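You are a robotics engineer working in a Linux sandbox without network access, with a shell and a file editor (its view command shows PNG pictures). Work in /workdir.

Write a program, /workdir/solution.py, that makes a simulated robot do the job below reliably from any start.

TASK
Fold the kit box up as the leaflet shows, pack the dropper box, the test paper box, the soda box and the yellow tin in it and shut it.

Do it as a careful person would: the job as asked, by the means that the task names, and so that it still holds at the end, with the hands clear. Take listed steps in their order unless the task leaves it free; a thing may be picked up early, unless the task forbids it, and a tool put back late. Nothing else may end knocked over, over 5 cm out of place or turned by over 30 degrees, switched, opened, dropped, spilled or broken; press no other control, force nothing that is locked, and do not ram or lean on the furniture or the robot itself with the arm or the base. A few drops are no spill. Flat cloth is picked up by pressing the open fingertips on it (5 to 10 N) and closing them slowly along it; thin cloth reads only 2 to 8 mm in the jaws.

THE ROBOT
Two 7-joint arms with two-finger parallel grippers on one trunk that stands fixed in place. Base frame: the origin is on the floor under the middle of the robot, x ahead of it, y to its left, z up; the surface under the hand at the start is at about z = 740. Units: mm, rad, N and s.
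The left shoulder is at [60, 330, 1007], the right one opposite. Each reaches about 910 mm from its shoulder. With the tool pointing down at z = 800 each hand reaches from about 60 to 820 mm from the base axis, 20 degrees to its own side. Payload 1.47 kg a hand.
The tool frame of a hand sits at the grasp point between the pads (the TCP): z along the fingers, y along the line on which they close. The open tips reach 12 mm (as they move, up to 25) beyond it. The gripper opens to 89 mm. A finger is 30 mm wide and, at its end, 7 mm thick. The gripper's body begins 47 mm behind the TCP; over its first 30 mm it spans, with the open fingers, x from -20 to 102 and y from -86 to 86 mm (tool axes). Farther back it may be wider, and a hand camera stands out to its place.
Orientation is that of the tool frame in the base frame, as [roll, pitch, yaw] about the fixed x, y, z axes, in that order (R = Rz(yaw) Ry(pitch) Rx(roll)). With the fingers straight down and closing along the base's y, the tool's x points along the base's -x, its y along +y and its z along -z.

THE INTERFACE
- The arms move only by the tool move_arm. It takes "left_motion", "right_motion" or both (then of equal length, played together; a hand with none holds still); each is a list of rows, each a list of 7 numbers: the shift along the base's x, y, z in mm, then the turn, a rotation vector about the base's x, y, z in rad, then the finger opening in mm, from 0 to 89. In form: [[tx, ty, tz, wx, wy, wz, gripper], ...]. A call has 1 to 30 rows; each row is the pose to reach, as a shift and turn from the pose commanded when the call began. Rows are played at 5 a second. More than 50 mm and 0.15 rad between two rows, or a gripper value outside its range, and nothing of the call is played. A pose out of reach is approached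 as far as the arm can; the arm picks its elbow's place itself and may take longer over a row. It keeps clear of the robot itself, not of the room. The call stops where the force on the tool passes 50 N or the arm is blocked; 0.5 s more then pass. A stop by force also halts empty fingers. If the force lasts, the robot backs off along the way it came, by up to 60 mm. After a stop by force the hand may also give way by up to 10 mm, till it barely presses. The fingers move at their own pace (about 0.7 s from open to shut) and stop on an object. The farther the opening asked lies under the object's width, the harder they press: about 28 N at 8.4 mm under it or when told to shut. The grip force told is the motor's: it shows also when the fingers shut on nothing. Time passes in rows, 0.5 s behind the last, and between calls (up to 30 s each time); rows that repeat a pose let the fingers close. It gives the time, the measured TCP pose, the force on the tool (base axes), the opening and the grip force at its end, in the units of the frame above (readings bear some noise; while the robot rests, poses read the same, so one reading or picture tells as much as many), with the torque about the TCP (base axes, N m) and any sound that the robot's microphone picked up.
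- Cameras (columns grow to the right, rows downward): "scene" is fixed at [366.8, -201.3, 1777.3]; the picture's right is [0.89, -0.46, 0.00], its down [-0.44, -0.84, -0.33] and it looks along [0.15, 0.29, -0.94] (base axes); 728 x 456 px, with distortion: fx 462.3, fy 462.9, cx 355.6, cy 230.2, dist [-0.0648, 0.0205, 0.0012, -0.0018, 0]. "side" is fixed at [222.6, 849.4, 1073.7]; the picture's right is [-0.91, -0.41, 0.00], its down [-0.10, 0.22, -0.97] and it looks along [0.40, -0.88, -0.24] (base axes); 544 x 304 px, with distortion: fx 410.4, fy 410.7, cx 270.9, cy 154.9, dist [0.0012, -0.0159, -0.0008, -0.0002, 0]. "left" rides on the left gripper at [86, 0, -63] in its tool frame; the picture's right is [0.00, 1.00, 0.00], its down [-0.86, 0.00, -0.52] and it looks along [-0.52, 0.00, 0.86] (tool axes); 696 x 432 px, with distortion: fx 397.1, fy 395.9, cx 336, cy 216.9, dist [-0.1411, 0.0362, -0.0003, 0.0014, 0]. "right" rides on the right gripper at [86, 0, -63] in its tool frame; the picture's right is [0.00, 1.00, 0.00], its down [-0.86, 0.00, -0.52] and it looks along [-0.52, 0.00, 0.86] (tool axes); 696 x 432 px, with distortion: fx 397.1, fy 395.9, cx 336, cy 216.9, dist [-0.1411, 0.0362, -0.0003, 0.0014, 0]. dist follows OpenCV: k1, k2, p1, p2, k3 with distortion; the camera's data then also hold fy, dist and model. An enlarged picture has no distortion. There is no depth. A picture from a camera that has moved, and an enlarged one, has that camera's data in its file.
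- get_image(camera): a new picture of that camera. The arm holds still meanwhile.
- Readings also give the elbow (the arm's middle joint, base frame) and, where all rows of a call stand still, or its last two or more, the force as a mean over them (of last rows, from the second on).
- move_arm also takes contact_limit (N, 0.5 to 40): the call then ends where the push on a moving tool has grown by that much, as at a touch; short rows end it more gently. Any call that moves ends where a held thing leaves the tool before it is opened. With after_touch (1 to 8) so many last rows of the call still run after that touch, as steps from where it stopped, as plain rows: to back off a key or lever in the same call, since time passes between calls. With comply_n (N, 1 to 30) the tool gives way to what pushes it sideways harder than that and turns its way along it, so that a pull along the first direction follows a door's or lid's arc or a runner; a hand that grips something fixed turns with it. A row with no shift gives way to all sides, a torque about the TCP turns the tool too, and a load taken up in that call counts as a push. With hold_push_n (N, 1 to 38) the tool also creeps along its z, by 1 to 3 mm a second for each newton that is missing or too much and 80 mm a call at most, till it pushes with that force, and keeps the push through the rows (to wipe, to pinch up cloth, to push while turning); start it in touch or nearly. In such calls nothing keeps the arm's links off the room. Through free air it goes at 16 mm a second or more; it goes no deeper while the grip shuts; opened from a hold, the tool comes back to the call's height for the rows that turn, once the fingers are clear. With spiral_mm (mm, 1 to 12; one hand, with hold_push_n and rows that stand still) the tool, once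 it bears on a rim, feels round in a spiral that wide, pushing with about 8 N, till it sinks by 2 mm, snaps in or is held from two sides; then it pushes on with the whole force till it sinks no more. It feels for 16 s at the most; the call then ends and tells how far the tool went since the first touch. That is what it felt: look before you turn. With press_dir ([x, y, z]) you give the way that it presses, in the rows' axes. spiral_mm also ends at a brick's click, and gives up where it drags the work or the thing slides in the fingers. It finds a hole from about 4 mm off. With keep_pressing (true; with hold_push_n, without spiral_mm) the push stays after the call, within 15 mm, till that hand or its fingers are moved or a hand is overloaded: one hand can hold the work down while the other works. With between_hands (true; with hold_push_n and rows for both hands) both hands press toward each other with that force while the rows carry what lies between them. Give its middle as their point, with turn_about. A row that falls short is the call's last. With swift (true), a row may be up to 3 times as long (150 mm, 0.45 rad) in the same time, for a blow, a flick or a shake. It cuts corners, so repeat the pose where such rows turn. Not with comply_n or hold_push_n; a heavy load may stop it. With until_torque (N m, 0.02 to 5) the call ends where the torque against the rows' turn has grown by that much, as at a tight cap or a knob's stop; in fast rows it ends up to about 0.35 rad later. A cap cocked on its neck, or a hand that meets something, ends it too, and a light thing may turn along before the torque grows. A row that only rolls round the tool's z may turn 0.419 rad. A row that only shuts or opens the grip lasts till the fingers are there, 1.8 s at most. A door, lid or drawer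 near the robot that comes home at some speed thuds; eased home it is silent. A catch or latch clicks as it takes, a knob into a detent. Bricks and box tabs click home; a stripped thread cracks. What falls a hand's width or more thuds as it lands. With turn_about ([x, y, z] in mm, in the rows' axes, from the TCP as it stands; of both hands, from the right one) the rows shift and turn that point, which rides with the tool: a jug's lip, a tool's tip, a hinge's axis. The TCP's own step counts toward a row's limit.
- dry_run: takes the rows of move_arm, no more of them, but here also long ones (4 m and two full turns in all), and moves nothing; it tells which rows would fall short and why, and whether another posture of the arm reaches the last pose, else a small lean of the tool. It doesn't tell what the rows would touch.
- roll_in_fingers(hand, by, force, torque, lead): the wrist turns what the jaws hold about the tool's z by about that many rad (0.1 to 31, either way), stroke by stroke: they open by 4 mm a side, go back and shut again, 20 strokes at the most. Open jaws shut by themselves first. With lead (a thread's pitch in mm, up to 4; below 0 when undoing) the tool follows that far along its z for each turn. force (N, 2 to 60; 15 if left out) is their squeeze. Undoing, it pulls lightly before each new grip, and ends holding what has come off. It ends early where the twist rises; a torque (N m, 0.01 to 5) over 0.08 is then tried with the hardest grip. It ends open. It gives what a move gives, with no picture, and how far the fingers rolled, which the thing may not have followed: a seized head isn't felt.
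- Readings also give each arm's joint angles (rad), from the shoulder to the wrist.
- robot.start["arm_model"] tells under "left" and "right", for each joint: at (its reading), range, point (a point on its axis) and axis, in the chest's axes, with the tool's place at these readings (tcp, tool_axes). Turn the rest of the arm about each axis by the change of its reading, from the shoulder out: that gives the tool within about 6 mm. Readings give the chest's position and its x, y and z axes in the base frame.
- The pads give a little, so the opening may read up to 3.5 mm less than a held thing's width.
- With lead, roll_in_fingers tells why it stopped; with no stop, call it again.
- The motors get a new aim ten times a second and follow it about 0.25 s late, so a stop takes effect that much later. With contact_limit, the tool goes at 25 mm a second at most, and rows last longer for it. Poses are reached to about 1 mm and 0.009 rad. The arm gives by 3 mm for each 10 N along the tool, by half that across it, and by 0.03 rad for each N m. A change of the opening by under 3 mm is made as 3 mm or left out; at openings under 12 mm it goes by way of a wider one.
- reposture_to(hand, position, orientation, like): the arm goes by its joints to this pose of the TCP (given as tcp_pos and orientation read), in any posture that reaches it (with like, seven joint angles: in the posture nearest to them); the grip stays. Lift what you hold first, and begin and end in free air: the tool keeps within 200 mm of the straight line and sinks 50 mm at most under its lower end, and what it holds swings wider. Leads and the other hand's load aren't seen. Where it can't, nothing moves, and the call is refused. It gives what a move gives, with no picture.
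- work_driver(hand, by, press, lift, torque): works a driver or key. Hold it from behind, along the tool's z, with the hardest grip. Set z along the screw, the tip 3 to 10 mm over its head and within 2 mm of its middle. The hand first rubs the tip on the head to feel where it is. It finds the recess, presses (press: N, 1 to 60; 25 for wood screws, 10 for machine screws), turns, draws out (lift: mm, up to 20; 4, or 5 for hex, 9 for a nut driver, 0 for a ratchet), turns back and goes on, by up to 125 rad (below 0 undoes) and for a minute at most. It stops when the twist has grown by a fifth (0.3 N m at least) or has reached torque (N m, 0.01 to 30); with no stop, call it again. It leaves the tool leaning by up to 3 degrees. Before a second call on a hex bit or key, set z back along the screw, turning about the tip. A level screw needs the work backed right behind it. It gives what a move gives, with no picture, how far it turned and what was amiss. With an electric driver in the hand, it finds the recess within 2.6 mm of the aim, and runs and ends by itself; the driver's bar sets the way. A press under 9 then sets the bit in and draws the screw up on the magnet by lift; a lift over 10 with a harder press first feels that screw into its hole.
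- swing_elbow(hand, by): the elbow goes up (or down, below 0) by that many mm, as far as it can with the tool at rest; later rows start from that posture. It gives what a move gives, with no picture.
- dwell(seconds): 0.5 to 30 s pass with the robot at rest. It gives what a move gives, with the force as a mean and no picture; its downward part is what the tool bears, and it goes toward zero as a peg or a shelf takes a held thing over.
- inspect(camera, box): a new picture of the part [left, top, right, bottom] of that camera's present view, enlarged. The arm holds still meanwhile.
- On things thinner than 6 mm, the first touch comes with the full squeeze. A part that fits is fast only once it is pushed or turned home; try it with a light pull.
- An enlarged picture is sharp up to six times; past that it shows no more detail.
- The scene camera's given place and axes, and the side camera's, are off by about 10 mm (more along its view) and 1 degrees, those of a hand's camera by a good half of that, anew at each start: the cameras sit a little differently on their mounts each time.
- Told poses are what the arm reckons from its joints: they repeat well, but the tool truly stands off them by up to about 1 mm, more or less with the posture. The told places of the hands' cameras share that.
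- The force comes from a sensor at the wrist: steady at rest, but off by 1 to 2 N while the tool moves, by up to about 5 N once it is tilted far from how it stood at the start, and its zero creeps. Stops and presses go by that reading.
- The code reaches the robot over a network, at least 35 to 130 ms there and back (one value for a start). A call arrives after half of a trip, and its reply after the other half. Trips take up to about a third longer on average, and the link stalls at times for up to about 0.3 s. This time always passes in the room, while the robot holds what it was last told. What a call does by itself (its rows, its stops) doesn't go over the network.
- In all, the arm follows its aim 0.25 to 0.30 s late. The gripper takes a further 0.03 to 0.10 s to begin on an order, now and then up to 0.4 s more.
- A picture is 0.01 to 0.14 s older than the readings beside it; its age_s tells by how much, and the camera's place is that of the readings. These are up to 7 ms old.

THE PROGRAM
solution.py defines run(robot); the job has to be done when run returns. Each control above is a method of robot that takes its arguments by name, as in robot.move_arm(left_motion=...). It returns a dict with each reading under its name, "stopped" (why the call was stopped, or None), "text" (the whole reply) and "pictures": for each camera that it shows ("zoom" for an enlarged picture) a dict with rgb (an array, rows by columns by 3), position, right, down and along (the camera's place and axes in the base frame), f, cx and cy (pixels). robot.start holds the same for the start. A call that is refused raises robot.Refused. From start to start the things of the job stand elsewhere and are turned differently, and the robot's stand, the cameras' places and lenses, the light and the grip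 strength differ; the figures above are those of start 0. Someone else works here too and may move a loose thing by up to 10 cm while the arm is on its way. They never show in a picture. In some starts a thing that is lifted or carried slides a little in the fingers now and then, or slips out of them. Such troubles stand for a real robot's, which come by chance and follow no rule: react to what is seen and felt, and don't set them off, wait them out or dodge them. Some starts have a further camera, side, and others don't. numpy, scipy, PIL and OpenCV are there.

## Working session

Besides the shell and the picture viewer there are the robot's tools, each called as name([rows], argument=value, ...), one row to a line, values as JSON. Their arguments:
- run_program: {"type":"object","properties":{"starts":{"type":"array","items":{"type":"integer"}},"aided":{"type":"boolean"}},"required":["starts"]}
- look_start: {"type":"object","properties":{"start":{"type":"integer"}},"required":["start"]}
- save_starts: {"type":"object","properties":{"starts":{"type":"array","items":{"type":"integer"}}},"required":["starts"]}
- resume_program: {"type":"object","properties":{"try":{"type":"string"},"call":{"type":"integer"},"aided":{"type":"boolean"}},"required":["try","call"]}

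Start 0 reads:
time: 0.0
left_tcp_pos: [448.5, 289.9, 1008.7]
left_orientation: [3.142, 0.0, -3.142]
left_wrist_force: [0.0, 0.0, 0.0]
left_ft_torque: [0.0, 0.0, 0.0]
left_gripper_width: 89.0
left_gripper_force: 0.1
left_joint angles: [1.299, -0.592, -0.972, 2.192, -0.492, 1.34, -2.606]
left_elbow: [63.9, 475.0, 1267.0]
right_tcp_pos: [444.8, -127.5, 1034.6]
right_orientation: [-3.141, 0.0, -3.14]
right_wrist_force: [0.0, 0.0, 0.0]
right_ft_torque: [0.0, 0.0, 0.0]
right_gripper_width: 89.0
right_gripper_force: 0.1
right_joint angles: [0.82, -0.157, -0.312, 2.007, -0.051, 1.285, -2.616]
right_elbow: [74.0, -338.1, 1304.0]
chest position: [-0.0, -0.1, 1006.9]
chest axes: [[1.0, 0.0004, 0.0], [-0.0004, 1.0, 0.0], [0.0, 0.0, 1.0]]
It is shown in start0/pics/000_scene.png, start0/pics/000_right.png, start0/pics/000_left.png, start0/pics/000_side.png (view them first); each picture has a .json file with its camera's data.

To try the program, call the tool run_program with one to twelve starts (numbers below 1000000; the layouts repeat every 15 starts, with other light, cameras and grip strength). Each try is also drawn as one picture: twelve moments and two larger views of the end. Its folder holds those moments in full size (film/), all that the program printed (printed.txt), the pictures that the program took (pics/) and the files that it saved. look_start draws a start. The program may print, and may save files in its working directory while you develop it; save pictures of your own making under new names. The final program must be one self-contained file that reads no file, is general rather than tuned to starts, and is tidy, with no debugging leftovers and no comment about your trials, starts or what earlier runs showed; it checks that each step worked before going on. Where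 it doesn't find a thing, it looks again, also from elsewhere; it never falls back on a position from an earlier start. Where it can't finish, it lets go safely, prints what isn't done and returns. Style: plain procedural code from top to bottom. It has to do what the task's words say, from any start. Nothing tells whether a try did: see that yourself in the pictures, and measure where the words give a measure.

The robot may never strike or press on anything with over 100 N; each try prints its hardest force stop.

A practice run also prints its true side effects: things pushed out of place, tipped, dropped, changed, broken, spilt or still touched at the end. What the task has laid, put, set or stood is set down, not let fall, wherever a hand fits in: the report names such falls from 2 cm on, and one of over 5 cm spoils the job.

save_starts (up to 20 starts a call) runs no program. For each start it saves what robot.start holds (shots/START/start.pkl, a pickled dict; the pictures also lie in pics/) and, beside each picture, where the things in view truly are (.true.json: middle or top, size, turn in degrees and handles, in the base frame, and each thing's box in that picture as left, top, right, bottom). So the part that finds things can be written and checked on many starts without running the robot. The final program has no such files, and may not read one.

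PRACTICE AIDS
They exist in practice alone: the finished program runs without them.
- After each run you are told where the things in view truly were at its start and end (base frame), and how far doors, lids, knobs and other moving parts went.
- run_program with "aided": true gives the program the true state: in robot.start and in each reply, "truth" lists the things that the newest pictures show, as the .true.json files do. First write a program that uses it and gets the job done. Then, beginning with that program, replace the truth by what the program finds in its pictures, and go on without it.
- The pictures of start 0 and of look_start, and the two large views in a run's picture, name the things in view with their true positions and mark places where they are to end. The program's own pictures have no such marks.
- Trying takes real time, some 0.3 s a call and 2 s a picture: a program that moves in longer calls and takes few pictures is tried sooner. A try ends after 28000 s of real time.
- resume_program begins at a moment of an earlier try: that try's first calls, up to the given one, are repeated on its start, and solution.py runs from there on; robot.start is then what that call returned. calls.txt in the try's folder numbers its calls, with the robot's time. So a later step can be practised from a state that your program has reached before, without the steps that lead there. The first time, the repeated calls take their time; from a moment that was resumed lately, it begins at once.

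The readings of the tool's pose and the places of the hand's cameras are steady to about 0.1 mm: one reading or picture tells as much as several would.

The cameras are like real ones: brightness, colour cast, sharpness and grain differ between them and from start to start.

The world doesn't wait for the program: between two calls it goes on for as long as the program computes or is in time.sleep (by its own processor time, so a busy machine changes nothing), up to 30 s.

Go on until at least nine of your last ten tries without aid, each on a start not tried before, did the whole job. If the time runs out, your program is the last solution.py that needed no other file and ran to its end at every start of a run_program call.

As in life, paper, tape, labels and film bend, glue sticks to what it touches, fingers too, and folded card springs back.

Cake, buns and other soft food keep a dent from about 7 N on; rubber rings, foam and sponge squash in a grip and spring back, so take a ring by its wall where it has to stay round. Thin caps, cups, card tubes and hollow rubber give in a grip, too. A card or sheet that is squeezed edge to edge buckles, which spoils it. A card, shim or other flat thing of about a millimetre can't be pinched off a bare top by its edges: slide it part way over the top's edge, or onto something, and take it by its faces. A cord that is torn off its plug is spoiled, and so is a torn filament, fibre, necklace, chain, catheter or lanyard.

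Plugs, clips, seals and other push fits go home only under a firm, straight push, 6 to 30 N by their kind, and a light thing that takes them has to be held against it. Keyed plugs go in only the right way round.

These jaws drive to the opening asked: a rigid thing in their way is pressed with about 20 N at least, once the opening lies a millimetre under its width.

```bash
cd /workdir; ls -laR . | head -50; cat start0/pics/*.json | head -150; nproc; free -g
```

```text
.:
total 16
drwxr-xr-x  4 agent agent 4096 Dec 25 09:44 .
drwxr-xr-x 22 root  root  4096 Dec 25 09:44 ..
drwxr-xr-x  2 agent agent 4096 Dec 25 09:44 pics
drwxr-xr-x  3 agent agent 4096 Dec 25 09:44 start0

./pics:
total 8
drwxr-xr-x 2 agent agent 4096 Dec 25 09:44 .
drwxr-xr-x 4 agent agent 4096 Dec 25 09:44 ..

./start0:
total 12
drwxr-xr-x 3 agent agent 4096 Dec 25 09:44 .
drwxr-xr-x 4 agent agent 4096 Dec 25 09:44 ..
drwxr-xr-x 2 agent agent 4096 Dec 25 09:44 pics

./start0/pics:
total 1504
drwxr-xr-x 2 agent agent   4096 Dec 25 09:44 .
drwxr-xr-x 3 agent agent   4096 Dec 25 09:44 ..
-rw-r--r-- 1 agent agent    271 Jan  1  1970 000_left.json
-rw-r--r-- 1 agent agent 419639 Jan  1  1970 000_left.png
-rw-r--r-- 1 agent agent    272 Jan  1  1970 000_right.json
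-rw-r--r-- 1 agent agent 399927 Jan  1  1970 000_right.png
-rw-r--r-- 1 agent agent    276 Jan  1  1970 000_scene.json
-rw-r--r-- 1 agent agent 439948 Jan  1  1970 000_scene.png
-rw-r--r-- 1 agent agent    275 Jan  1  1970 000_side.json
-rw-r--r-- 1 agent agent 249836 Jan  1  1970 000_side.png
{"position": [362.5, 290.0, 1071.2], "right": [-0.0016, 1.0, -0.0004], "down": [0.8554, 0.0016, 0.518], "along": [0.518, 0.0004, -0.8554], "f": 397.1, "cx": 336.0, "cy": 216.9, "fy": 395.9, "dist": [-0.1411, 0.0362, -0.0003, 0.0014, 0], "model": "radial", "age_s": 0.031}{"position": [358.5, -127.5, 1097.9], "right": [-0.0021, 1.0, 0.0001], "down": [0.8558, 0.0017, 0.5174], "along": [0.5174, 0.0011, -0.8558], "f": 397.1, "cx": 336.0, "cy": 216.9, "fy": 395.9, "dist": [-0.1411, 0.0362, -0.0003, 0.0014, 0], "model": "radial", "age_s": 0.04}{"position": [366.8, -201.3, 1777.3], "right": [0.8867, -0.4624, 0.0], "down": [-0.4366, -0.8373, -0.3292], "along": [0.1522, 0.2919, -0.9443], "f": 462.3, "cx": 355.6, "cy": 230.2, "fy": 462.9, "dist": [-0.0648, 0.0205, 0.0012, -0.0018, 0], "model": "radial", "age_s": 0.018}{"position": [222.6, 849.4, 1073.7], "right": [-0.9122, -0.4097, 0.0], "down": [-0.0997, 0.2219, -0.97], "along": [0.3974, -0.8848, -0.2432], "f": 410.4, "cx": 270.9, "cy": 154.9, "fy": 410.7, "dist": [0.0012, -0.0159, -0.0008, -0.0002, 0], "model": "radial", "age_s": 0.018}2
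               total        used        free      shared  buff/cache   available
Mem:               3           0           3           0           0           3
Swap:              0           0           0
```

View /workdir/start0/pics/000_scene.png

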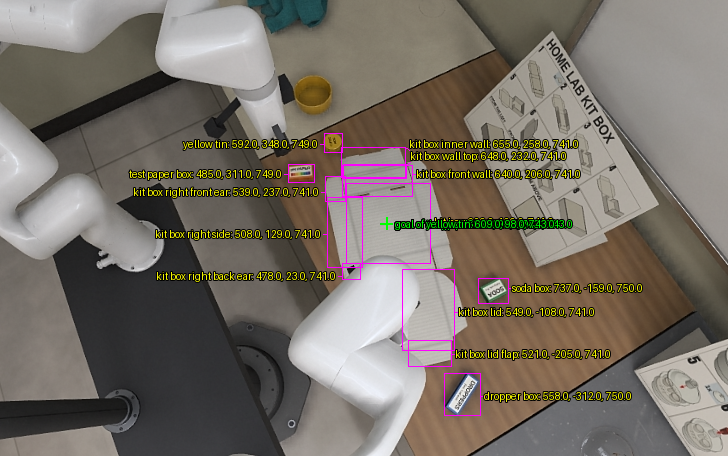

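View /workdir/start0/pics/000_right.png

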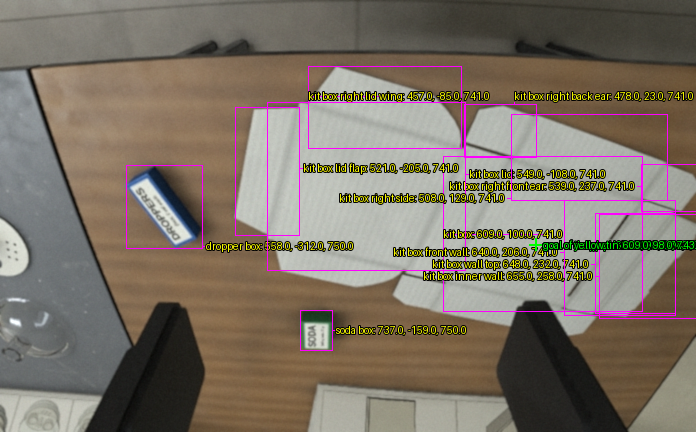

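View /workdir/start0/pics/000_left.png

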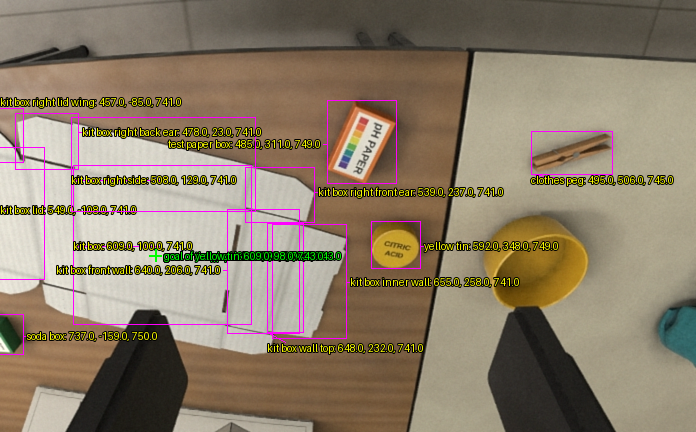

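View /workdir/start0/pics/000_side.png

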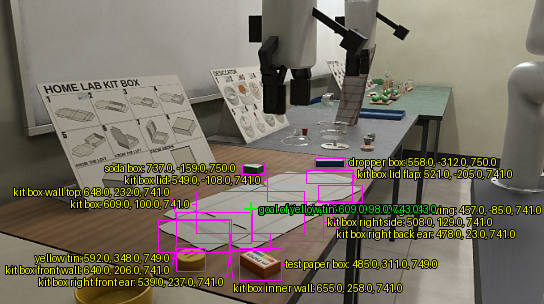

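save_starts(starts=[0,1,2,3,4,5,6,7,8,9,10,11,12,13,14])

```text
shots/0: start.pkl, pics/000_scene.true.json, pics/000_right.true.json, pics/000_left.true.json, pics/000_side.true.json
shots/1: start.pkl, pics/000_scene.true.json, pics/000_right.true.json, pics/000_left.true.json, pics/000_side.true.json
shots/2: start.pkl, pics/000_scene.true.json, pics/000_right.true.json, pics/000_left.true.json, pics/000_side.true.json
shots/3: start.pkl, pics/000_scene.true.json, pics/000_right.true.json, pics/000_left.true.json, pics/000_side.true.json
shots/4: start.pkl, pics/000_scene.true.json, pics/000_right.true.json, pics/000_left.true.json, pics/000_side.true.json
shots/5: start.pkl, pics/000_scene.true.json, pics/000_right.true.json, pics/000_left.true.json, pics/000_side.true.json
shots/6: start.pkl, pics/000_scene.true.json, pics/000_right.true.json, pics/000_left.true.json, pics/000_side.true.json
shots/7: start.pkl, pics/000_scene.true.json, pics/000_right.true.json, pics/000_left.true.json, pics/000_side.true.json
shots/8: start.pkl, pics/000_scene.true.json, pics/000_right.true.json, pics/000_left.true.json, pics/000_side.true.json
shots/9: start.pkl, pics/000_scene.true.json, pics/000_right.true.json, pics/000_left.true.json, pics/000_side.true.json
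shots/10: start.pkl, pics/000_scene.true.json, pics/000_right.true.json, pics/000_left.true.json, pics/000_side.true.json
shots/11: start.pkl, pics/000_scene.true.json, pics/000_right.true.json, pics/000_left.true.json, pics/000_side.true.json
shots/12: start.pkl, pics/000_scene.true.json, pics/000_right.true.json, pics/000_left.true.json, pics/000_side.true.json
shots/13: start.pkl, pics/000_scene.true.json, pics/000_right.true.json, pics/000_left.true.json, pics/000_side.true.json
shots/14: start.pkl, pics/000_scene.true.json, pics/000_right.true.json, pics/000_left.true.json, pics/000_side.true.json
```

```bash
cd /workdir; ls shots/0 shots/0/pics; cat shots/0/pics/000_scene.true.json; echo; python3 -c "
import pickle
d=pickle.load(open('shots/0/start.pkl','rb'))
for k,v in d.items():
    if k=='pictures':
        for c,p in v.items(): print(c,{a:(b if a!='rgb' else b.shape) for a,b in p.items()})
    else: print(k,repr(v))
"; python3 --version; pip list 2>/dev/null
```

```text
shots/0:
pics
start.pkl

shots/0/pics:
000_left.json
000_left.png
000_left.true.json
000_right.json
000_right.png
000_right.true.json
000_scene.json
000_scene.png
000_scene.true.json
000_side.json
000_side.png
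000_side.true.json
{"time_s": 0.0, "things": [{"name": "kit box", "centre": [609.0, 100.0, 741.0], "size": [163.0, 173.0, 3.0], "yaw": 164.0, "tilt": 0, "foot_top_z": [740.0, 743.0], "box": [346, 183, 430, 263]}, {"name": "dropper box", "centre": [558.0, -312.0, 750.0], "size": [85.0, 30.0, 20.0], "yaw": -155.0, "tilt": 0, "foot_top_z": [740.0, 760.0], "box": [444, 373, 480, 415]}, {"name": "kit box inside", "top": [609.0, 98.0, 743.0], "size": [136.0, 136.0], "yaw": 164.0}, {"name": "test paper box", "centre": [485.0, 311.0, 749.0], "size": [60.0, 36.0, 19.0], "yaw": -23.0, "tilt": 0, "foot_top_z": [740.0, 759.0], "box": [288, 164, 314, 182]}, {"name": "soda box", "centre": [737.0, -159.0, 750.0], "size": [50.0, 38.0, 20.0], "yaw": 178.0, "tilt": 0, "foot_top_z": [740.0, 760.0], "box": [478, 278, 508, 303]}, {"name": "yellow tin", "centre": [592.0, 348.0, 749.0], "size": [46.0, 46.0, 19.0], "yaw": 76.0, "tilt": 0, "foot_top_z": [740.0, 759.0], "box": [324, 133, 342, 152]}, {"name": "kit box right front ear", "centre": [539.0, 237.0, 741.0], "handles": [[550.0, 258.0, 741.0]], "moves": "turns", "axis": [0.96, -0.28, 0.0], "pivot": [531.0, 209.0, 741.0], "now": -0.0, "shut_open": [90.0, 0.0], "box": [325, 176, 345, 201]}, {"name": "kit box right lid wing", "centre": [457.0, -85.0, 741.0], "handles": [[441.0, -91.0, 741.0]], "moves": "turns", "axis": [0.28, 0.96, 0.0], "pivot": [475.0, -87.0, 741.0], "now": 0.0, "shut_open": [90.0, 0.0]}, {"name": "kit box lid", "centre": [549.0, -108.0, 741.0], "moves": "turns", "axis": [-0.96, 0.28, 0.0], "pivot": [572.0, -30.0, 741.0], "now": 0.0, "shut_open": [90.0, 0.0], "box": [402, 269, 454, 350]}, {"name": "kit box lid flap", "centre": [521.0, -205.0, 741.0], "handles": [[518.0, -217.0, 741.0]], "moves": "turns", "axis": [-0.96, 0.28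, 0.0], "pivot": [527.0, -186.0, 741.0], "now": 0.0, "shut_open": [90.0, 0.0], "box": [408, 340, 451, 366]}, {"name": "kit box right side", "centre": [508.0, 129.0, 741.0], "moves": "turns", "axis": [0.28, 0.96, 0.0], "pivot": [531.0, 122.0, 741.0], "now": 0.0, "shut_open": [90.0, 0.0], "box": [327, 197, 362, 267]}, {"name": "kit box right back ear", "centre": [478.0, 23.0, 741.0], "handles": [[476.0, 2.0, 741.0]], "moves": "turns", "axis": [-0.96, 0.28, 0.0], "pivot": [484.0, 49.0, 741.0], "now": 0.0, "shut_open": [90.0, 0.0], "box": [342, 263, 360, 279]}, {"name": "kit box wall top", "centre": [648.0, 232.0, 741.0], "moves": "turns", "axis": [0.96, -0.28, 0.0], "pivot": [647.0, 229.0, 741.0], "now": -0.0, "shut_open": [90.0, 0.0], "box": [343, 164, 406, 178]}, {"name": "kit box front wall", "centre": [640.0, 206.0, 741.0], "moves": "turns", "axis": [0.96, -0.28, 0.0], "pivot": [634.0, 183.0, 741.0], "now": -0.0, "shut_open": [90.0, 0.0], "box": [342, 165, 412, 196]}, {"name": "kit box inner wall", "centre": [655.0, 258.0, 741.0], "handles": [[660.0, 273.0, 741.0]], "moves": "turns", "axis": [0.96, -0.28, 0.0], "pivot": [649.0, 236.0, 741.0], "now": 0.0, "shut_open": [90.0, 0.0], "box": [341, 147, 405, 177]}, {"name": "clothes peg", "centre": [495.0, 506.0, 745.0], "size": [72.0, 12.0, 10.0], "yaw": -70.0, "tilt": 0, "foot_top_z": [740.0, 750.0]}]}
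stopped None
text 'time: 0.0\nleft_tcp_pos: [448.5, 289.9, 1008.7]\nleft_orientation: [3.142, 0.0, -3.142]\nleft_wrist_force: [0.0, 0.0, 0.0]\nleft_ft_torque: [0.0, 0.0, 0.0]\nleft_gripper_width: 89.0\nleft_gripper_force: 0.1\nleft_joint angles: [1.299, -0.592, -0.972, 2.192, -0.492, 1.34, -2.606]\nleft_elbow: [63.9, 475.0, 1267.0]\nright_tcp_pos: [444.8, -127.5, 1034.6]\nright_orientation: [-3.141, 0.0, -3.14]\nright_wrist_force: [0.0, 0.0, 0.0]\nright_ft_torque: [0.0, 0.0, 0.0]\nright_gripper_width: 89.0\nright_gripper_force: 0.1\nright_joint angles: [0.82, -0.157, -0.312, 2.007, -0.051, 1.285, -2.616]\nright_elbow: [74.0, -338.1, 1304.0]\nchest position: [-0.0, -0.1, 1006.9]\nchest axes: [[1.0, 0.0004, 0.0], [-0.0004, 1.0, 0.0], [0.0, 0.0, 1.0]]'
time 0.0
left_tcp_pos [448.5, 289.9, 1008.7]
left_orientation [3.142, 0.0, -3.142]
left_wrist_force [0.0, 0.0, 0.0]
left_ft_torque [0.0, 0.0, 0.0]
left_gripper_width 89.0
left_gripper_force 0.1
left_joint angles [1.299, -0.592, -0.972, 2.192, -0.492, 1.34, -2.606]
left_elbow [63.9, 475.0, 1267.0]
right_tcp_pos [444.8, -127.5, 1034.6]
right_orientation [-3.141, 0.0, -3.14]
right_wrist_force [0.0, 0.0, 0.0]
right_ft_torque [0.0, 0.0, 0.0]
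right_gripper_width 89.0
right_gripper_force 0.1
right_joint angles [0.82, -0.157, -0.312, 2.007, -0.051, 1.285, -2.616]
right_elbow [74.0, -338.1, 1304.0]
chest position [-0.0, -0.1, 1006.9]
chest axes [[1.0, 0.0004, 0.0], [-0.0004, 1.0, 0.0], [0.0, 0.0, 1.0]]
scene {'position': array([ 366.8, -201.3, 1777.3]), 'right': array([ 0.8867, -0.4624,  0.    ]), 'down': array([-0.4366, -0.8373, -0.3292]), 'along': array([ 0.1522,  0.2919, -0.9443]), 'f': 462.3, 'cx': 355.6, 'cy': 230.2, 'fy': 462.9, 'dist': array([-0.0648,  0.0205,  0.0012, -0.0018,  0.    ]), 'model': 'radial', 'age_s': 0.018, 'rgb': (456, 728, 3)}
right {'position': array([ 358.5, -127.5, 1097.9]), 'right': array([-2.1e-03,  1.0e+00,  1.0e-04]), 'down': array([0.8558, 0.0017, 0.5174]), 'along': array([ 0.5174,  0.0011, -0.8558]), 'f': 397.1, 'cx': 336.0, 'cy': 216.9, 'fy': 395.9, 'dist': array([-0.1411,  0.0362, -0.0003,  0.0014,  0.    ]), 'model': 'radial', 'age_s': 0.04, 'rgb': (432, 696, 3)}
left {'position': array([ 362.5,  290. , 1071.2]), 'right': array([-1.6e-03,  1.0e+00, -4.0e-04]), 'down': array([0.8554, 0.0016, 0.518 ]), 'along': array([ 5.180e-01,  4.000e-04, -8.554e-01]), 'f': 397.1, 'cx': 336.0, 'cy': 216.9, 'fy': 395.9, 'dist': array([-0.1411,  0.0362, -0.0003,  0.0014,  0.    ]), 'model': 'radial', 'age_s': 0.031, 'rgb': (432, 696, 3)}
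side {'position': array([ 222.6,  849.4, 1073.7]), 'right': array([-0.9122, -0.4097,  0.    ]), 'down': array([-0.0997,  0.2219, -0.97  ]), 'along': array([ 0.3974, -0.8848, -0.2432]), 'f': 410.4, 'cx': 270.9, 'cy': 154.9, 'fy': 410.7, 'dist': array([ 0.0012, -0.0159, -0.0008, -0.0002,  0.    ]), 'model': 'radial', 'age_s': 0.018, 'rgb': (304, 544, 3)}
arm_model {'left': {'at': [1.29818, -0.59149, -0.97267, 2.19161, -0.49288, 1.34041, -2.60543], 'range': [[-3.05433, 3.05433], [-2.02458, 2.05949], [-3.05433, 3.05433], [-0.05236, 3.15905], [-3.05433, 3.05433], [-1.65806, 3.10669], [-3.05433, 3.05433]], 'point': [[60.0, 330.0, 0.0], [60.0, 330.0, 0.0], [16.0, 487.4, 243.2], [64.4, 475.4, 259.7], [383.2, 328.6, 248.3], [383.2, 328.6, 248.3], [448.6, 289.7, 151.4]], 'axis': [[0.0, 0.0, -1.0], [0.9631, 0.2692, 0.0], [0.1501, -0.537, -0.8301], [0.3575, 0.8123, -0.4608], [-0.8371, 0.4975, 0.2274], [0.5109, 0.8597, -0.0001], [-0.0008, 0.0005, 1.0]], 'slides': [False, False, False, False, False, False, False], 'tcp': [448.7, 289.6, 1.6], 'tool_axes': [[-1.0, 0.0, -0.0008], [0.0, 1.0, -0.0005], [0.0008, -0.0005, -1.0]]}, 'right': {'at': [0.82065, -0.15743, -0.31206, 2.008, -0.04992, 1.28386, -2.6159], 'range': [[-3.05433, 3.05433], [-2.02458, 2.05949], [-3.05433, 3.05433], [-0.05236, 3.15905], [-3.05433, 3.05433], [-1.65806, 3.10669], [-3.05433, 3.05433]], 'point': [[60.0, -330.0, 0.0], [60.0, -330.0, 0.0], [28.7, -363.6, 289.4], [74.1, -338.5, 297.2], [379.0, -165.8, 274.5], [379.0, -165.8, 274.5], [444.8, -127.6, 177.5]], 'axis': [[0.0, 0.0, 1.0], [-0.7315, 0.6818, 0.0], [-0.1068, -0.1146, 0.9876], [-0.4895, 0.8707, 0.0481], [0.8293, 0.4819, -0.283], [-0.5024, 0.8647, 0.0003], [-0.0001, 0.0003, -1.0]], 'slides': [False, False, False, False, False, False, False], 'tcp': [444.7, -127.5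, 27.7], 'tool_axes': [[-1.0, -0.0007, 0.0001], [-0.0007, 1.0, 0.0003], [-0.0001, 0.0003, -1.0]]}}
Python 3.13.15
```

```bash
cd /workdir; python3 -c "
import json,pickle,glob
for s in range(15):
    T={}
    for f in glob.glob(f'shots/{s}/pics/*.true.json'):
        for t in json.load(open(f))['things']: T[t['name']]=t
    d=pickle.load(open(f'shots/{s}/start.pkl','rb'))
    print('---',s,d['left_tcp_pos'],d['right_tcp_pos'],[k for k in d if k in('scene','side','pictures')], d['scene']['position'],d['scene']['f'],d['left']['f'])
    for n,t in T.items():
        if 'moves' in t: continue
        print('  ',n,t.get('centre',t.get('top')),t['size'],t['yaw'])
    print('  ',[n[8:] for n,t in T.items() if 'moves' in t])
"; python3 -c "import cv2,scipy,numpy;print(cv2.__version__,scipy.__version__,numpy.__version__)"; python3 -c "import matplotlib"; python3 -c "import mujoco"
```

```text
4.12.0 1.16.1 2.3.5Traceback (most recent call last):
  File "<string>", line 8, in <module>
    print('---',s,d['left_tcp_pos'],d['right_tcp_pos'],[k for k in d if k in('scene','side','pictures')], d['scene']['position'],d['scene']['f'],d['left']['f'])
                                                                                                          ~^^^^^^^^^
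KeyError: 'scene'
Traceback (most recent call last):
  File "<string>", line 1, in <module>
    import matplotlib
ModuleNotFoundError: No module named 'matplotlib'
```

```bash
cd /workdir; mkdir -p v; python3 -c "
from PIL import Image
for k in range(2):
  W=Image.new('RGB',(728*2,456*4))
  for i,s in enumerate(range(8*k,min(15,8*k+8))):
    W.paste(Image.open(f'shots/{s}/pics/000_scene.png'),(728*(i%2),456*(i//2)))
  W.save(f'v/scenes{k}.png')
"
```

```text
(no output)
```

View /workdir/v/scenes0.png

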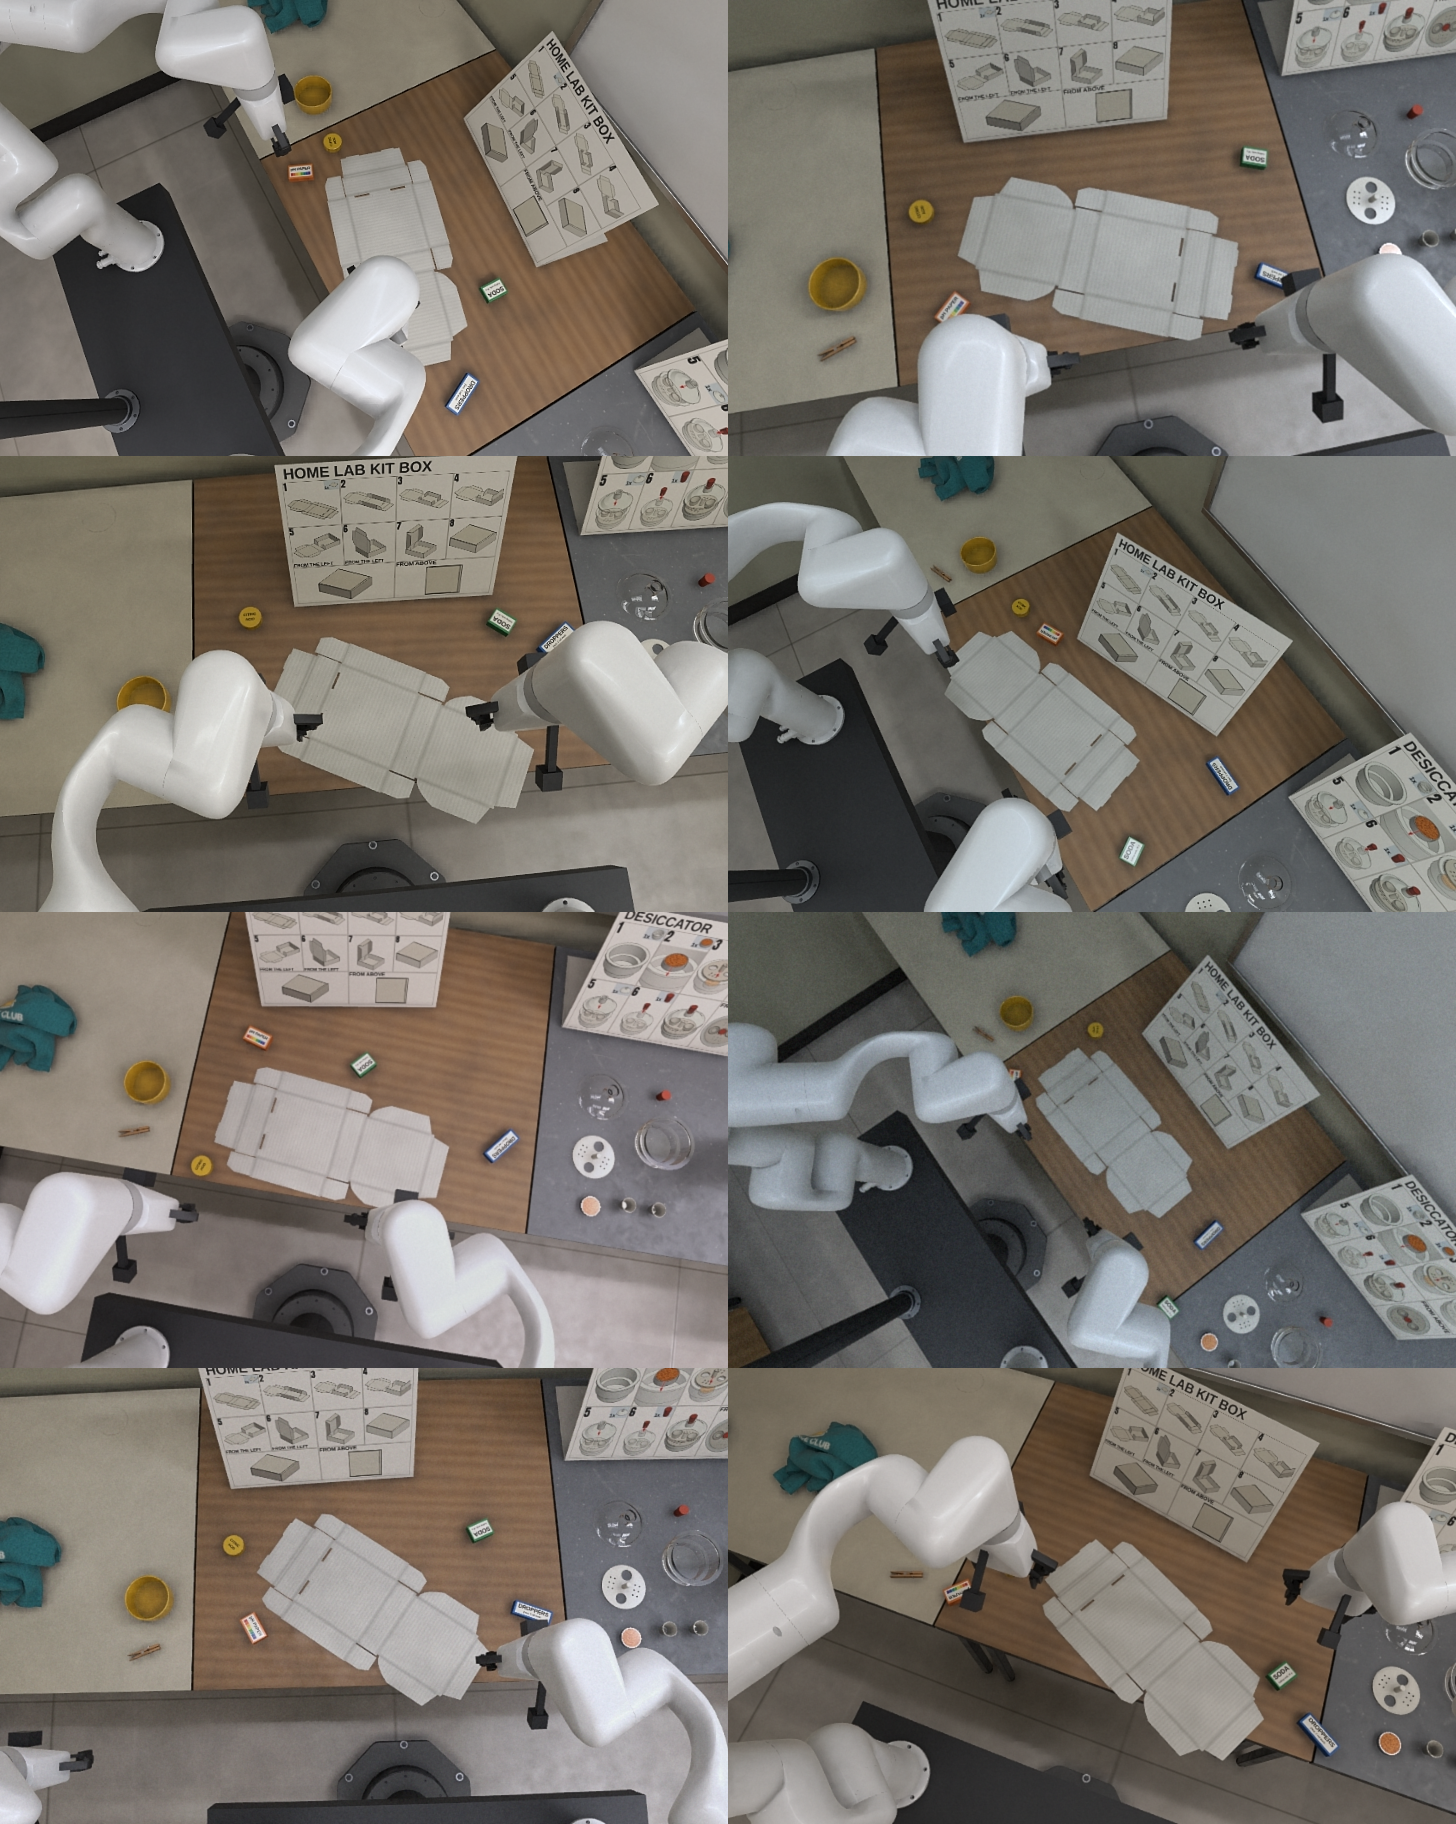

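View /workdir/v/scenes1.png

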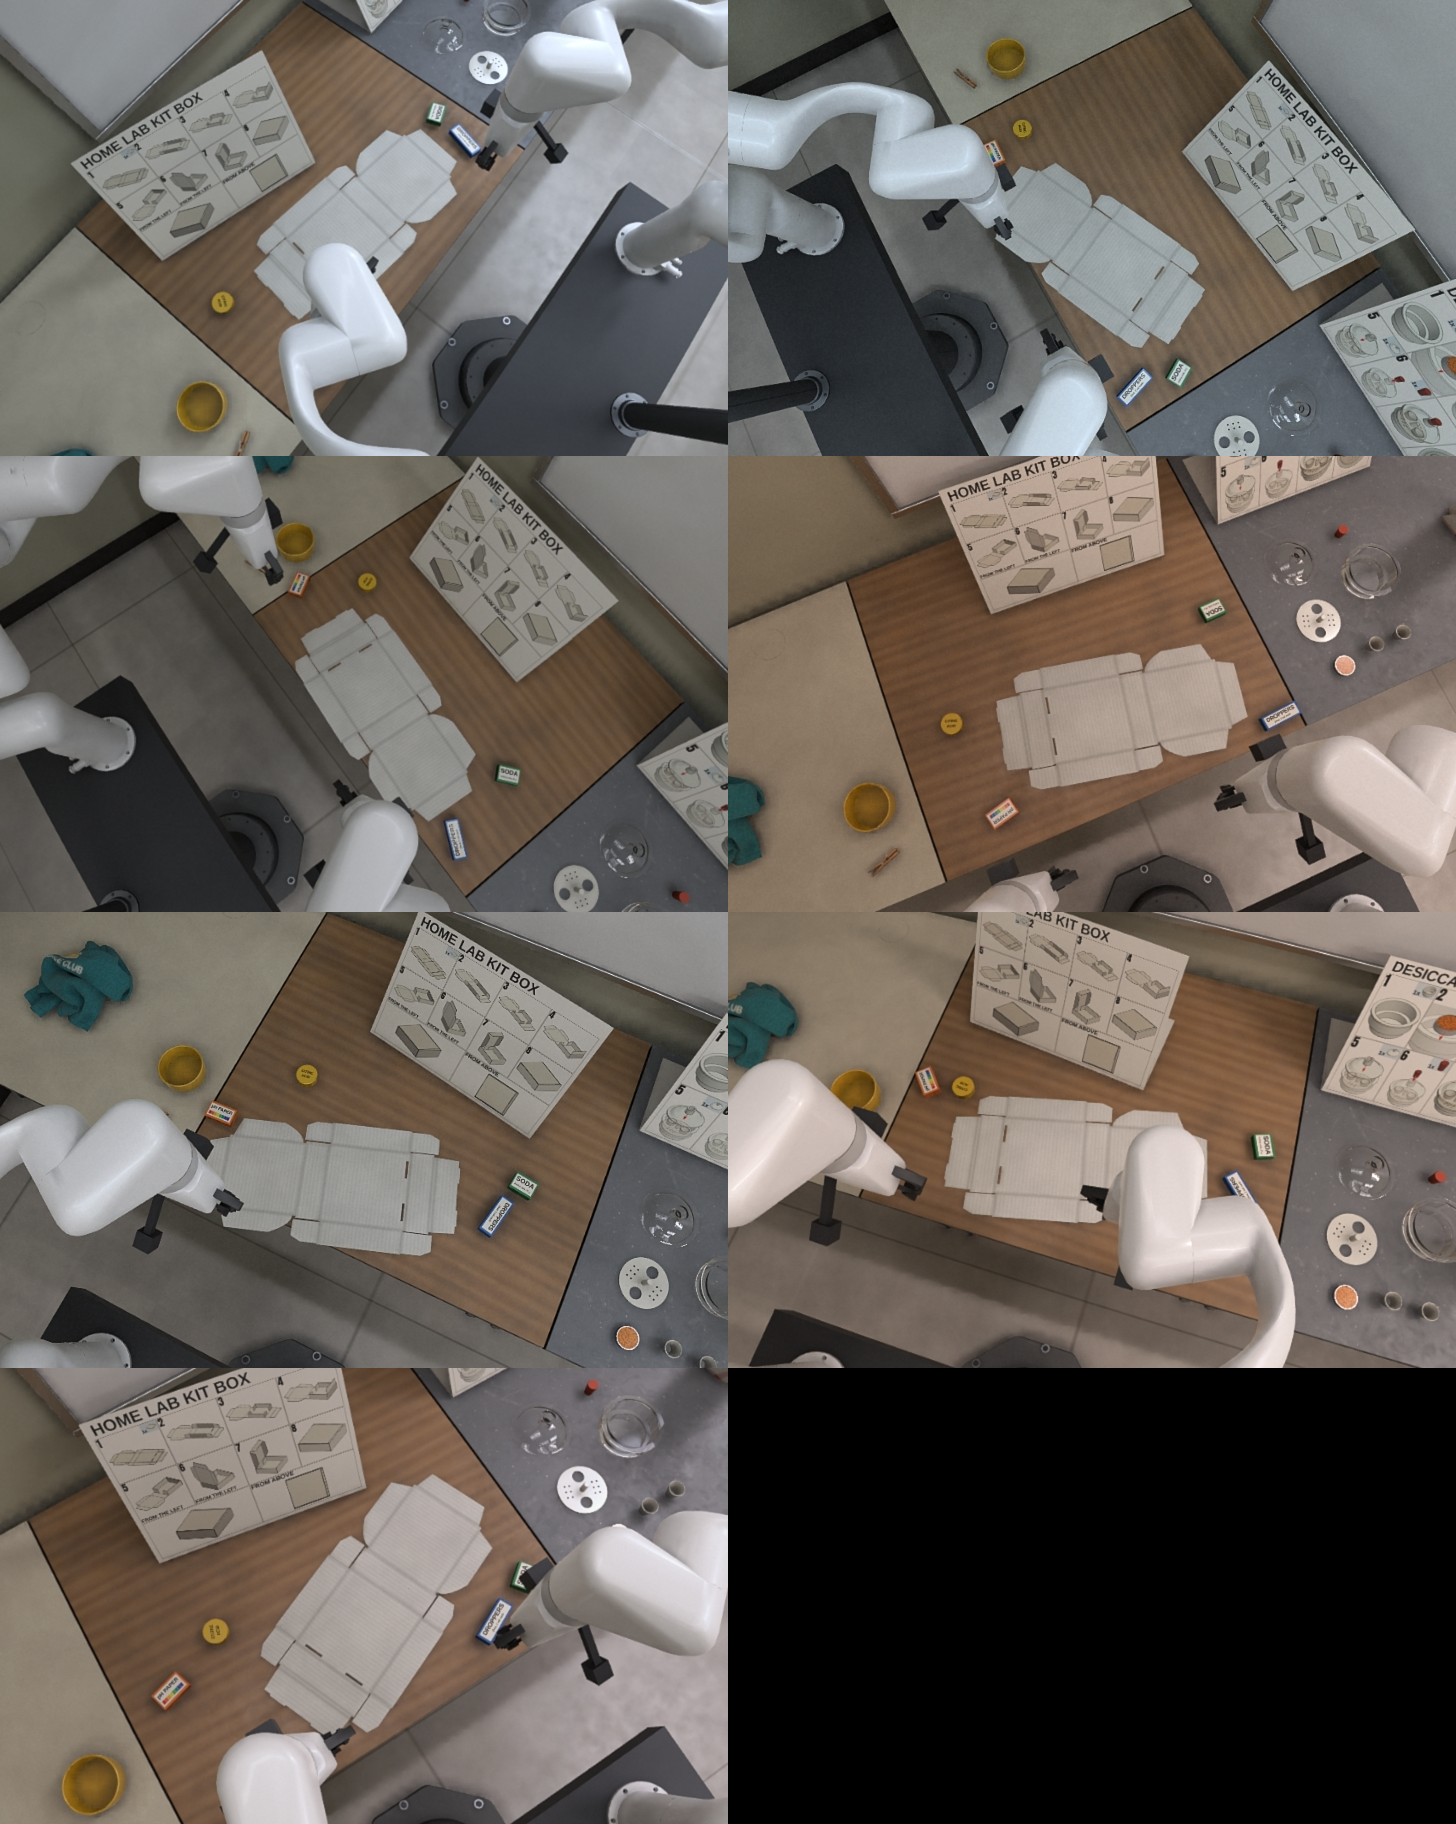

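```bash
cd /workdir; python3 -c "
import json,pickle,glob
for s in range(15):
    T={}
    for f in glob.glob(f'shots/{s}/pics/*.true.json'):
        for t in json.load(open(f))['things']: T[t['name']]=t
    d=pickle.load(open(f'shots/{s}/start.pkl','rb'))
    P=d['pictures']
    print('---',s,d['left_tcp_pos'],d['right_tcp_pos'],list(P), P['scene']['position'],P['scene']['f'],P['left']['f'])
    print('   '+' | '.join(f\"{n[:8]} {[int(a) for a in t.get('centre',t.get('top'))]} {[int(a) for a in t['size']]} {int(t['yaw'])}\" for n,t in T.items() if 'moves' not in t and n in ('kit box','dropper box','test paper box','soda box','yellow tin')))
    print('  ',[n for n,t in T.items() if 'moves' not in t and n not in ('kit box','dropper box','test paper box','soda box','yellow tin','kit box inside')])
"
cat > solution.py <<'E'
import numpy as np
def run(robot):
    r=robot.inspect(camera='scene', box=[260,0,530,160])
    r=robot.inspect(camera='scene', box=[275,15,400,110])
    r=robot.inspect(camera='scene', box=[390,5,520,100])
    print(r['text'])
    print([a for a in dir(robot) if not a.startswith('_')])
E
```

```text
--- 0 [448.5, 289.9, 1008.7] [444.8, -127.5, 1034.6] ['scene', 'right', 'left', 'side'] [ 366.8 -201.3 1777.3] 462.3 397.1
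   kit box [609, 100, 741] [163, 173, 3] 164 | dropper  [558, -312, 750] [85, 30, 20] -155 | test pap [485, 311, 749] [60, 36, 19] -23 | soda box [737, -159, 750] [50, 38, 20] 178 | yellow t [592, 348, 749] [46, 46, 19] 76
   ['clothes peg']
--- 1 [387.5, 252.4, 1074.9] [380.5, -92.2, 1066.1] ['scene', 'right', 'left', 'side'] [ 360.6  172.9 1762.2] 548.1 397.1
   kit box [567, 30, 741] [163, 173, 3] -21 | dropper  [487, -230, 750] [85, 30, 20] 58 | test pap [530, 385, 749] [60, 36, 19] -45 | soda box [735, -245, 750] [50, 38, 20] 71 | yellow t [731, 426, 749] [46, 46, 19] 12
   []
--- 2 [433.1, 163.6, 1022.0] [421.6, -191.3, 1053.4] ['scene', 'right', 'left', 'side'] [ 303.1   47.5 1761.2] 521.4 397.1
   kit box [500, 9, 741] [163, 173, 3] 153 | dropper  [622, -401, 750] [85, 30, 20] -53 | test pap [538, 276, 749] [60, 36, 19] 130 | soda box [670, -293, 750] [50, 38, 20] 52 | yellow t [722, 227, 749] [46, 46, 19] -89
   []
--- 3 [419.7, 195.8, 1015.0] [405.7, -222.3, 1043.6] ['scene', 'right', 'left', 'side'] [ 457.8 -279.4 1750.3] 448.4 397.1
   kit box [546, -1, 741] [163, 173, 3] 17 | dropper  [813, -287, 750] [85, 30, 20] 89 | test pap [657, 230, 749] [60, 36, 19] 116 | soda box [547, -315, 750] [50, 38, 20] 31 | yellow t [630, 339, 749] [46, 46, 19] -72
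   []
--- 4 [401.3, 230.8, 1045.8] [435.7, -155.6, 1013.8] ['scene', 'right', 'left', 'side'] [ 450.2  -73.5 1809.6] 475.0 397.1
   kit box [606, 70, 741] [163, 173, 3] 174 | dropper  [648, -390, 750] [85, 30, 20] 141 | test pap [811, 211, 749] [60, 36, 19] -107 | soda box [786, -47, 750] [50, 38, 20] 138 | yellow t [492, 278, 749] [46, 46, 19] -19
   []
--- 5 [427.5, 176.8, 999.8] [425.3, -183.4, 1016.5] ['scene', 'right', 'left', 'side'] [ 427.6  -80.1 1846.1] 397.4 397.1
   kit box [631, 114, 741] [163, 173, 3] -177 | dropper  [666, -342, 750] [85, 30, 20] -174 | test pap [488, 331, 749] [60, 36, 19] -132 | soda box [462, -425, 750] [50, 38, 20] -86 | yellow t [768, 315, 749] [46, 46, 19] -132
   []
--- 6 [295.1, 654.0, 974.7] [442.7, -134.4, 991.8] ['scene', 'right', 'left', 'side'] [ 401.1  126.8 1888.7] 531.4 397.1
   kit box [619, 162, 741] [163, 173, 3] 145 | dropper  [557, -244, 750] [85, 30, 20] -110 | test pap [541, 363, 749] [60, 36, 19] -152 | soda box [746, -143, 750] [50, 38, 20] 113 | yellow t [727, 409, 749] [46, 46, 19] -132
   ['clothes peg', 'peg pot', 'silica gel tin']
--- 7 [415.6, 203.0, 1063.5] [569.8, -295.5, 976.1] ['scene', 'right', 'left', 'side'] [ 136.5  -37.6 1827.9] 534.1 397.1
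   kit box [517, 14, 741] [163, 173, 3] 151 | dropper  [414, -420, 750] [85, 30, 20] -123 | test pap [444, 376, 749] [60, 36, 19] 136 | soda box [505, -324, 750] [50, 38, 20] -35 | yellow t [542, 292, 749] [46, 46, 19] -56
   ['crucible shelf']
--- 8 [485.6, 223.1, 1001.5] [450.7, -197.2, 985.2] ['scene', 'right', 'left', 'side'] [ 397.   290.4 1813. ] 486.9 397.1
   kit box [624, 86, 741] [163, 173, 3] 173 | dropper  [537, -294, 750] [85, 30, 20] 165 | test pap [466, 352, 749] [60, 36, 19] -124 | soda box [634, -310, 750] [50, 38, 20] 110 | yellow t [726, 359, 749] [46, 46, 19] 151
   []
--- 9 [455.0, 89.8, 974.2] [436.5, -246.7, 1048.9] ['scene', 'right', 'left', 'side'] [ 496.9 -201.5 1788.1] 458.0 397.1
   kit box [634, -110, 741] [163, 173, 3] 23 | dropper  [526, -351, 750] [85, 30, 20] 16 | test pap [513, 282, 749] [60, 36, 19] -94 | soda box [625, -375, 750] [50, 38, 20] 28 | yellow t [603, 304, 749] [46, 46, 19] -110
   []
--- 10 [559.7, 334.2, 1034.5] [429.7, -172.4, 1053.1] ['scene', 'right', 'left', 'side'] [ 425.3 -124.4 1782.3] 451.3 397.1
   kit box [631, 80, 741] [163, 173, 3] 176 | dropper  [567, -316, 750] [85, 30, 20] 64 | test pap [649, 391, 749] [60, 36, 19] -147 | soda box [752, -283, 750] [50, 38, 20] -51 | yellow t [791, 293, 749] [46, 46, 19] -157
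   ['clothes peg', 'peg pot']
--- 11 [415.9, 203.1, 1013.3] [429.1, -172.9, 1065.5] ['scene', 'right', 'left', 'side'] [ 518.1   46.8 1802.5] 497.5 397.1
   kit box [658, 4, 741] [163, 173, 3] 168 | dropper  [502, -376, 750] [85, 30, 20] -86 | test pap [544, 243, 749] [60, 36, 19] 103 | soda box [774, -345, 750] [50, 38, 20] 92 | yellow t [759, 277, 749] [46, 46, 19] -109
   []
--- 12 [413.1, 207.7, 1082.5] [450.5, -667.5, 1049.8] ['scene', 'right', 'left', 'side'] [ 347.9  -85.7 1922.8] 586.7 397.1
   kit box [600, 23, 741] [163, 173, 3] 19 | dropper  [656, -242, 750] [85, 30, 20] 168 | test pap [609, 367, 749] [60, 36, 19] -87 | soda box [738, -269, 750] [50, 38, 20] -97 | yellow t [766, 243, 749] [46, 46, 19] -81
   ['small crucible', 'silica gel tin', 'desiccator bowl', 'crucible shelf']
--- 13 [409.0, 215.3, 1064.6] [470.5, -139.1, 1012.5] ['scene', 'right', 'left', 'side'] [ 305.6 -119.4 1748. ] 521.7 397.1
   kit box [596, 74, 741] [163, 173, 3] -167 | dropper  [636, -329, 750] [85, 30, 20] 43 | test pap [683, 359, 749] [60, 36, 19] 41 | soda box [745, -355, 750] [50, 38, 20] -161 | yellow t [693, 281, 749] [46, 46, 19] 84
   []
--- 14 [450.3, 107.6, 1043.8] [444.6, -269.8, 1008.4] ['scene', 'right', 'left', 'side'] [ 428.1   24.9 1801.3] 586.7 397.1
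   kit box [604, -87, 741] [163, 173, 3] -157 | dropper  [485, -305, 750] [85, 30, 20] -64 | test pap [683, 257, 749] [60, 36, 19] -74 | soda box [525, -402, 750] [50, 38, 20] -53 | yellow t [736, 138, 749] [46, 46, 19] -19
   []
```

run_program(starts=[2], aided=true)

```text
start 2: the program ran to its end; ended at 1 s after 3 calls; force stops 0; side effects: none; picture: runs/002_start2/film.png
truly, at the start (base frame, mm): kit box middle [500.0, 9.0, 741.0], turned 153.0 degrees; dropper box middle [622.0, -401.0, 750.0], turned -53.0 degrees; kit box inside top [499.0, 8.0, 743.0], turned 153.0 degrees; test paper box middle [538.0, 276.0, 749.0], turned 130.0 degrees; soda box middle [670.0, -293.0, 750.0], turned 52.0 degrees; yellow tin middle [722.0, 227.0, 749.0], turned -89.0 degrees; kit box right front ear middle [456.0, 157.0, 741.0], turned to -0.0 degrees (shut 90.0, open 0.0); kit box right side middle [405.0, 57.0, 741.0], turned to 0.0 degrees (shut 90.0, open 0.0); kit box front wall middle [550.0, 108.0, 741.0], turned to -0.0 degrees (shut 90.0, open 0.0); kit box wall top middle [562.0, 133.0, 741.0], turned to -0.0 degrees (shut 90.0, open 0.0); kit box lid middle [403.0, -184.0, 741.0], turned to -0.0 degrees (shut 90.0, open 0.0); kit box inner wall middle [574.0, 157.0, 741.0], turned to -0.0 degrees (shut 90.0, open 0.0); kit box left lid wing middle [486.0, -230.0, 741.0], turned to 0.0 degrees (shut 90.0, open 0.0); kit box lid flap middle [357.0, -274.0, 741.0], turned to 0.0 degrees (shut 90.0, open 0.0); kit box back wall middle [450.0, -90.0, 741.0], turned to -0.0 degrees (shut 90.0, open 0.0); kit box right lid wing middle [316.0, -144.0, 741.0], turned to 0.0 degrees (shut 90.0, open 0.0)
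truly, at the end (base frame, mm): kit box middle [500.0, 9.0, 741.0], turned 153.0 degrees; dropper box middle [622.0, -401.0, 750.0], turned -53.0 degrees; kit box inside top [499.0, 8.0, 743.0], turned 153.0 degrees; test paper box middle [538.0, 276.0, 749.0], turned 130.0 degrees; soda box middle [670.0, -293.0, 750.0], turned 52.0 degrees; yellow tin middle [722.0, 227.0, 749.0], turned -89.0 degrees; kit box right front ear middle [456.0, 157.0, 741.0], turned to -0.0 degrees (shut 90.0, open 0.0); kit box right side middle [405.0, 57.0, 741.0], turned to 0.0 degrees (shut 90.0, open 0.0); kit box front wall middle [550.0, 108.0, 741.0], turned to -0.0 degrees (shut 90.0, open 0.0); kit box wall top middle [562.0, 133.0, 741.0], turned to -0.0 degrees (shut 90.0, open 0.0); kit box lid middle [403.0, -184.0, 741.0], turned to -0.0 degrees (shut 90.0, open 0.0); kit box inner wall middle [574.0, 157.0, 741.0], turned to -0.0 degrees (shut 90.0, open 0.0); kit box left lid wing middle [486.0, -230.0, 741.0], turned to 0.0 degrees (shut 90.0, open 0.0); kit box lid flap middle [357.0, -274.0, 741.0], turned to 0.0 degrees (shut 90.0, open 0.0); kit box back wall middle [450.0, -90.0, 741.0], turned to -0.0 degrees (shut 90.0, open 0.0); kit box right lid wing middle [316.0, -144.0, 741.0], turned to 0.0 degrees (shut 90.0, open 0.0)
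truly, parts that move: kit box right front ear turns from 90 (shut) to 0 (open) degrees: -0 at the start, -0 to -0 on the way, -0 at the end; kit box right side turns from 90 (shut) to 0 (open) degrees: 0 at the start, 0 to 0 on the way, 0 at the end; kit box front wall turns from 90 (shut) to 0 (open) degrees: -0 at the start, -0 to -0 on the way, -0 at the end; kit box wall top turns from 90 (shut) to 0 (open) degrees: -0 at the start, -0 to -0 on the way, -0 at the end; kit box lid turns from 90 (shut) to 0 (open) degrees: -0 at the start, -0 to -0 on the way, -0 at the end; kit box inner wall turns from 90 (shut) to 0 (open) degrees: -0 at the start, -0 to -0 on the way, -0 at the end; kit box left lid wing turns from 90 (shut) to 0 (open) degrees: 0 at the start, 0 to 0 on the way, 0 at the end; kit box lid flap turns from 90 (shut) to 0 (open) degrees: 0 at the start, 0 to 0 on the way, 0 at the end
4.58 times; it has an f, cx and cy of its own
['Refused', 'start']
```

```bash
cd /workdir; ls -R runs/002_start2; cat runs/002_start2/calls.txt
```

```text
runs/002_start2:
calls.txt
film
film.png
pics
printed.txt
solution.py

runs/002_start2/film:
00_0s.png
01_0s.png
02_0s.png
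03_0s.png
04_0s.png
05_0s.png
06_1s.png
07_1s.png
08_1s.png
09_1s.png
10_1s.png
11_1s.png

runs/002_start2/pics:
000_left.json
000_left.png
000_right.json
000_right.png
000_scene.json
000_scene.png
000_side.json
000_side.png
001_zoom.json
001_zoom.png
002_zoom.json
002_zoom.png
003_zoom.json
003_zoom.png
1 0.2 s inspect
2 0.3 s inspect
3 0.5 s inspect
```

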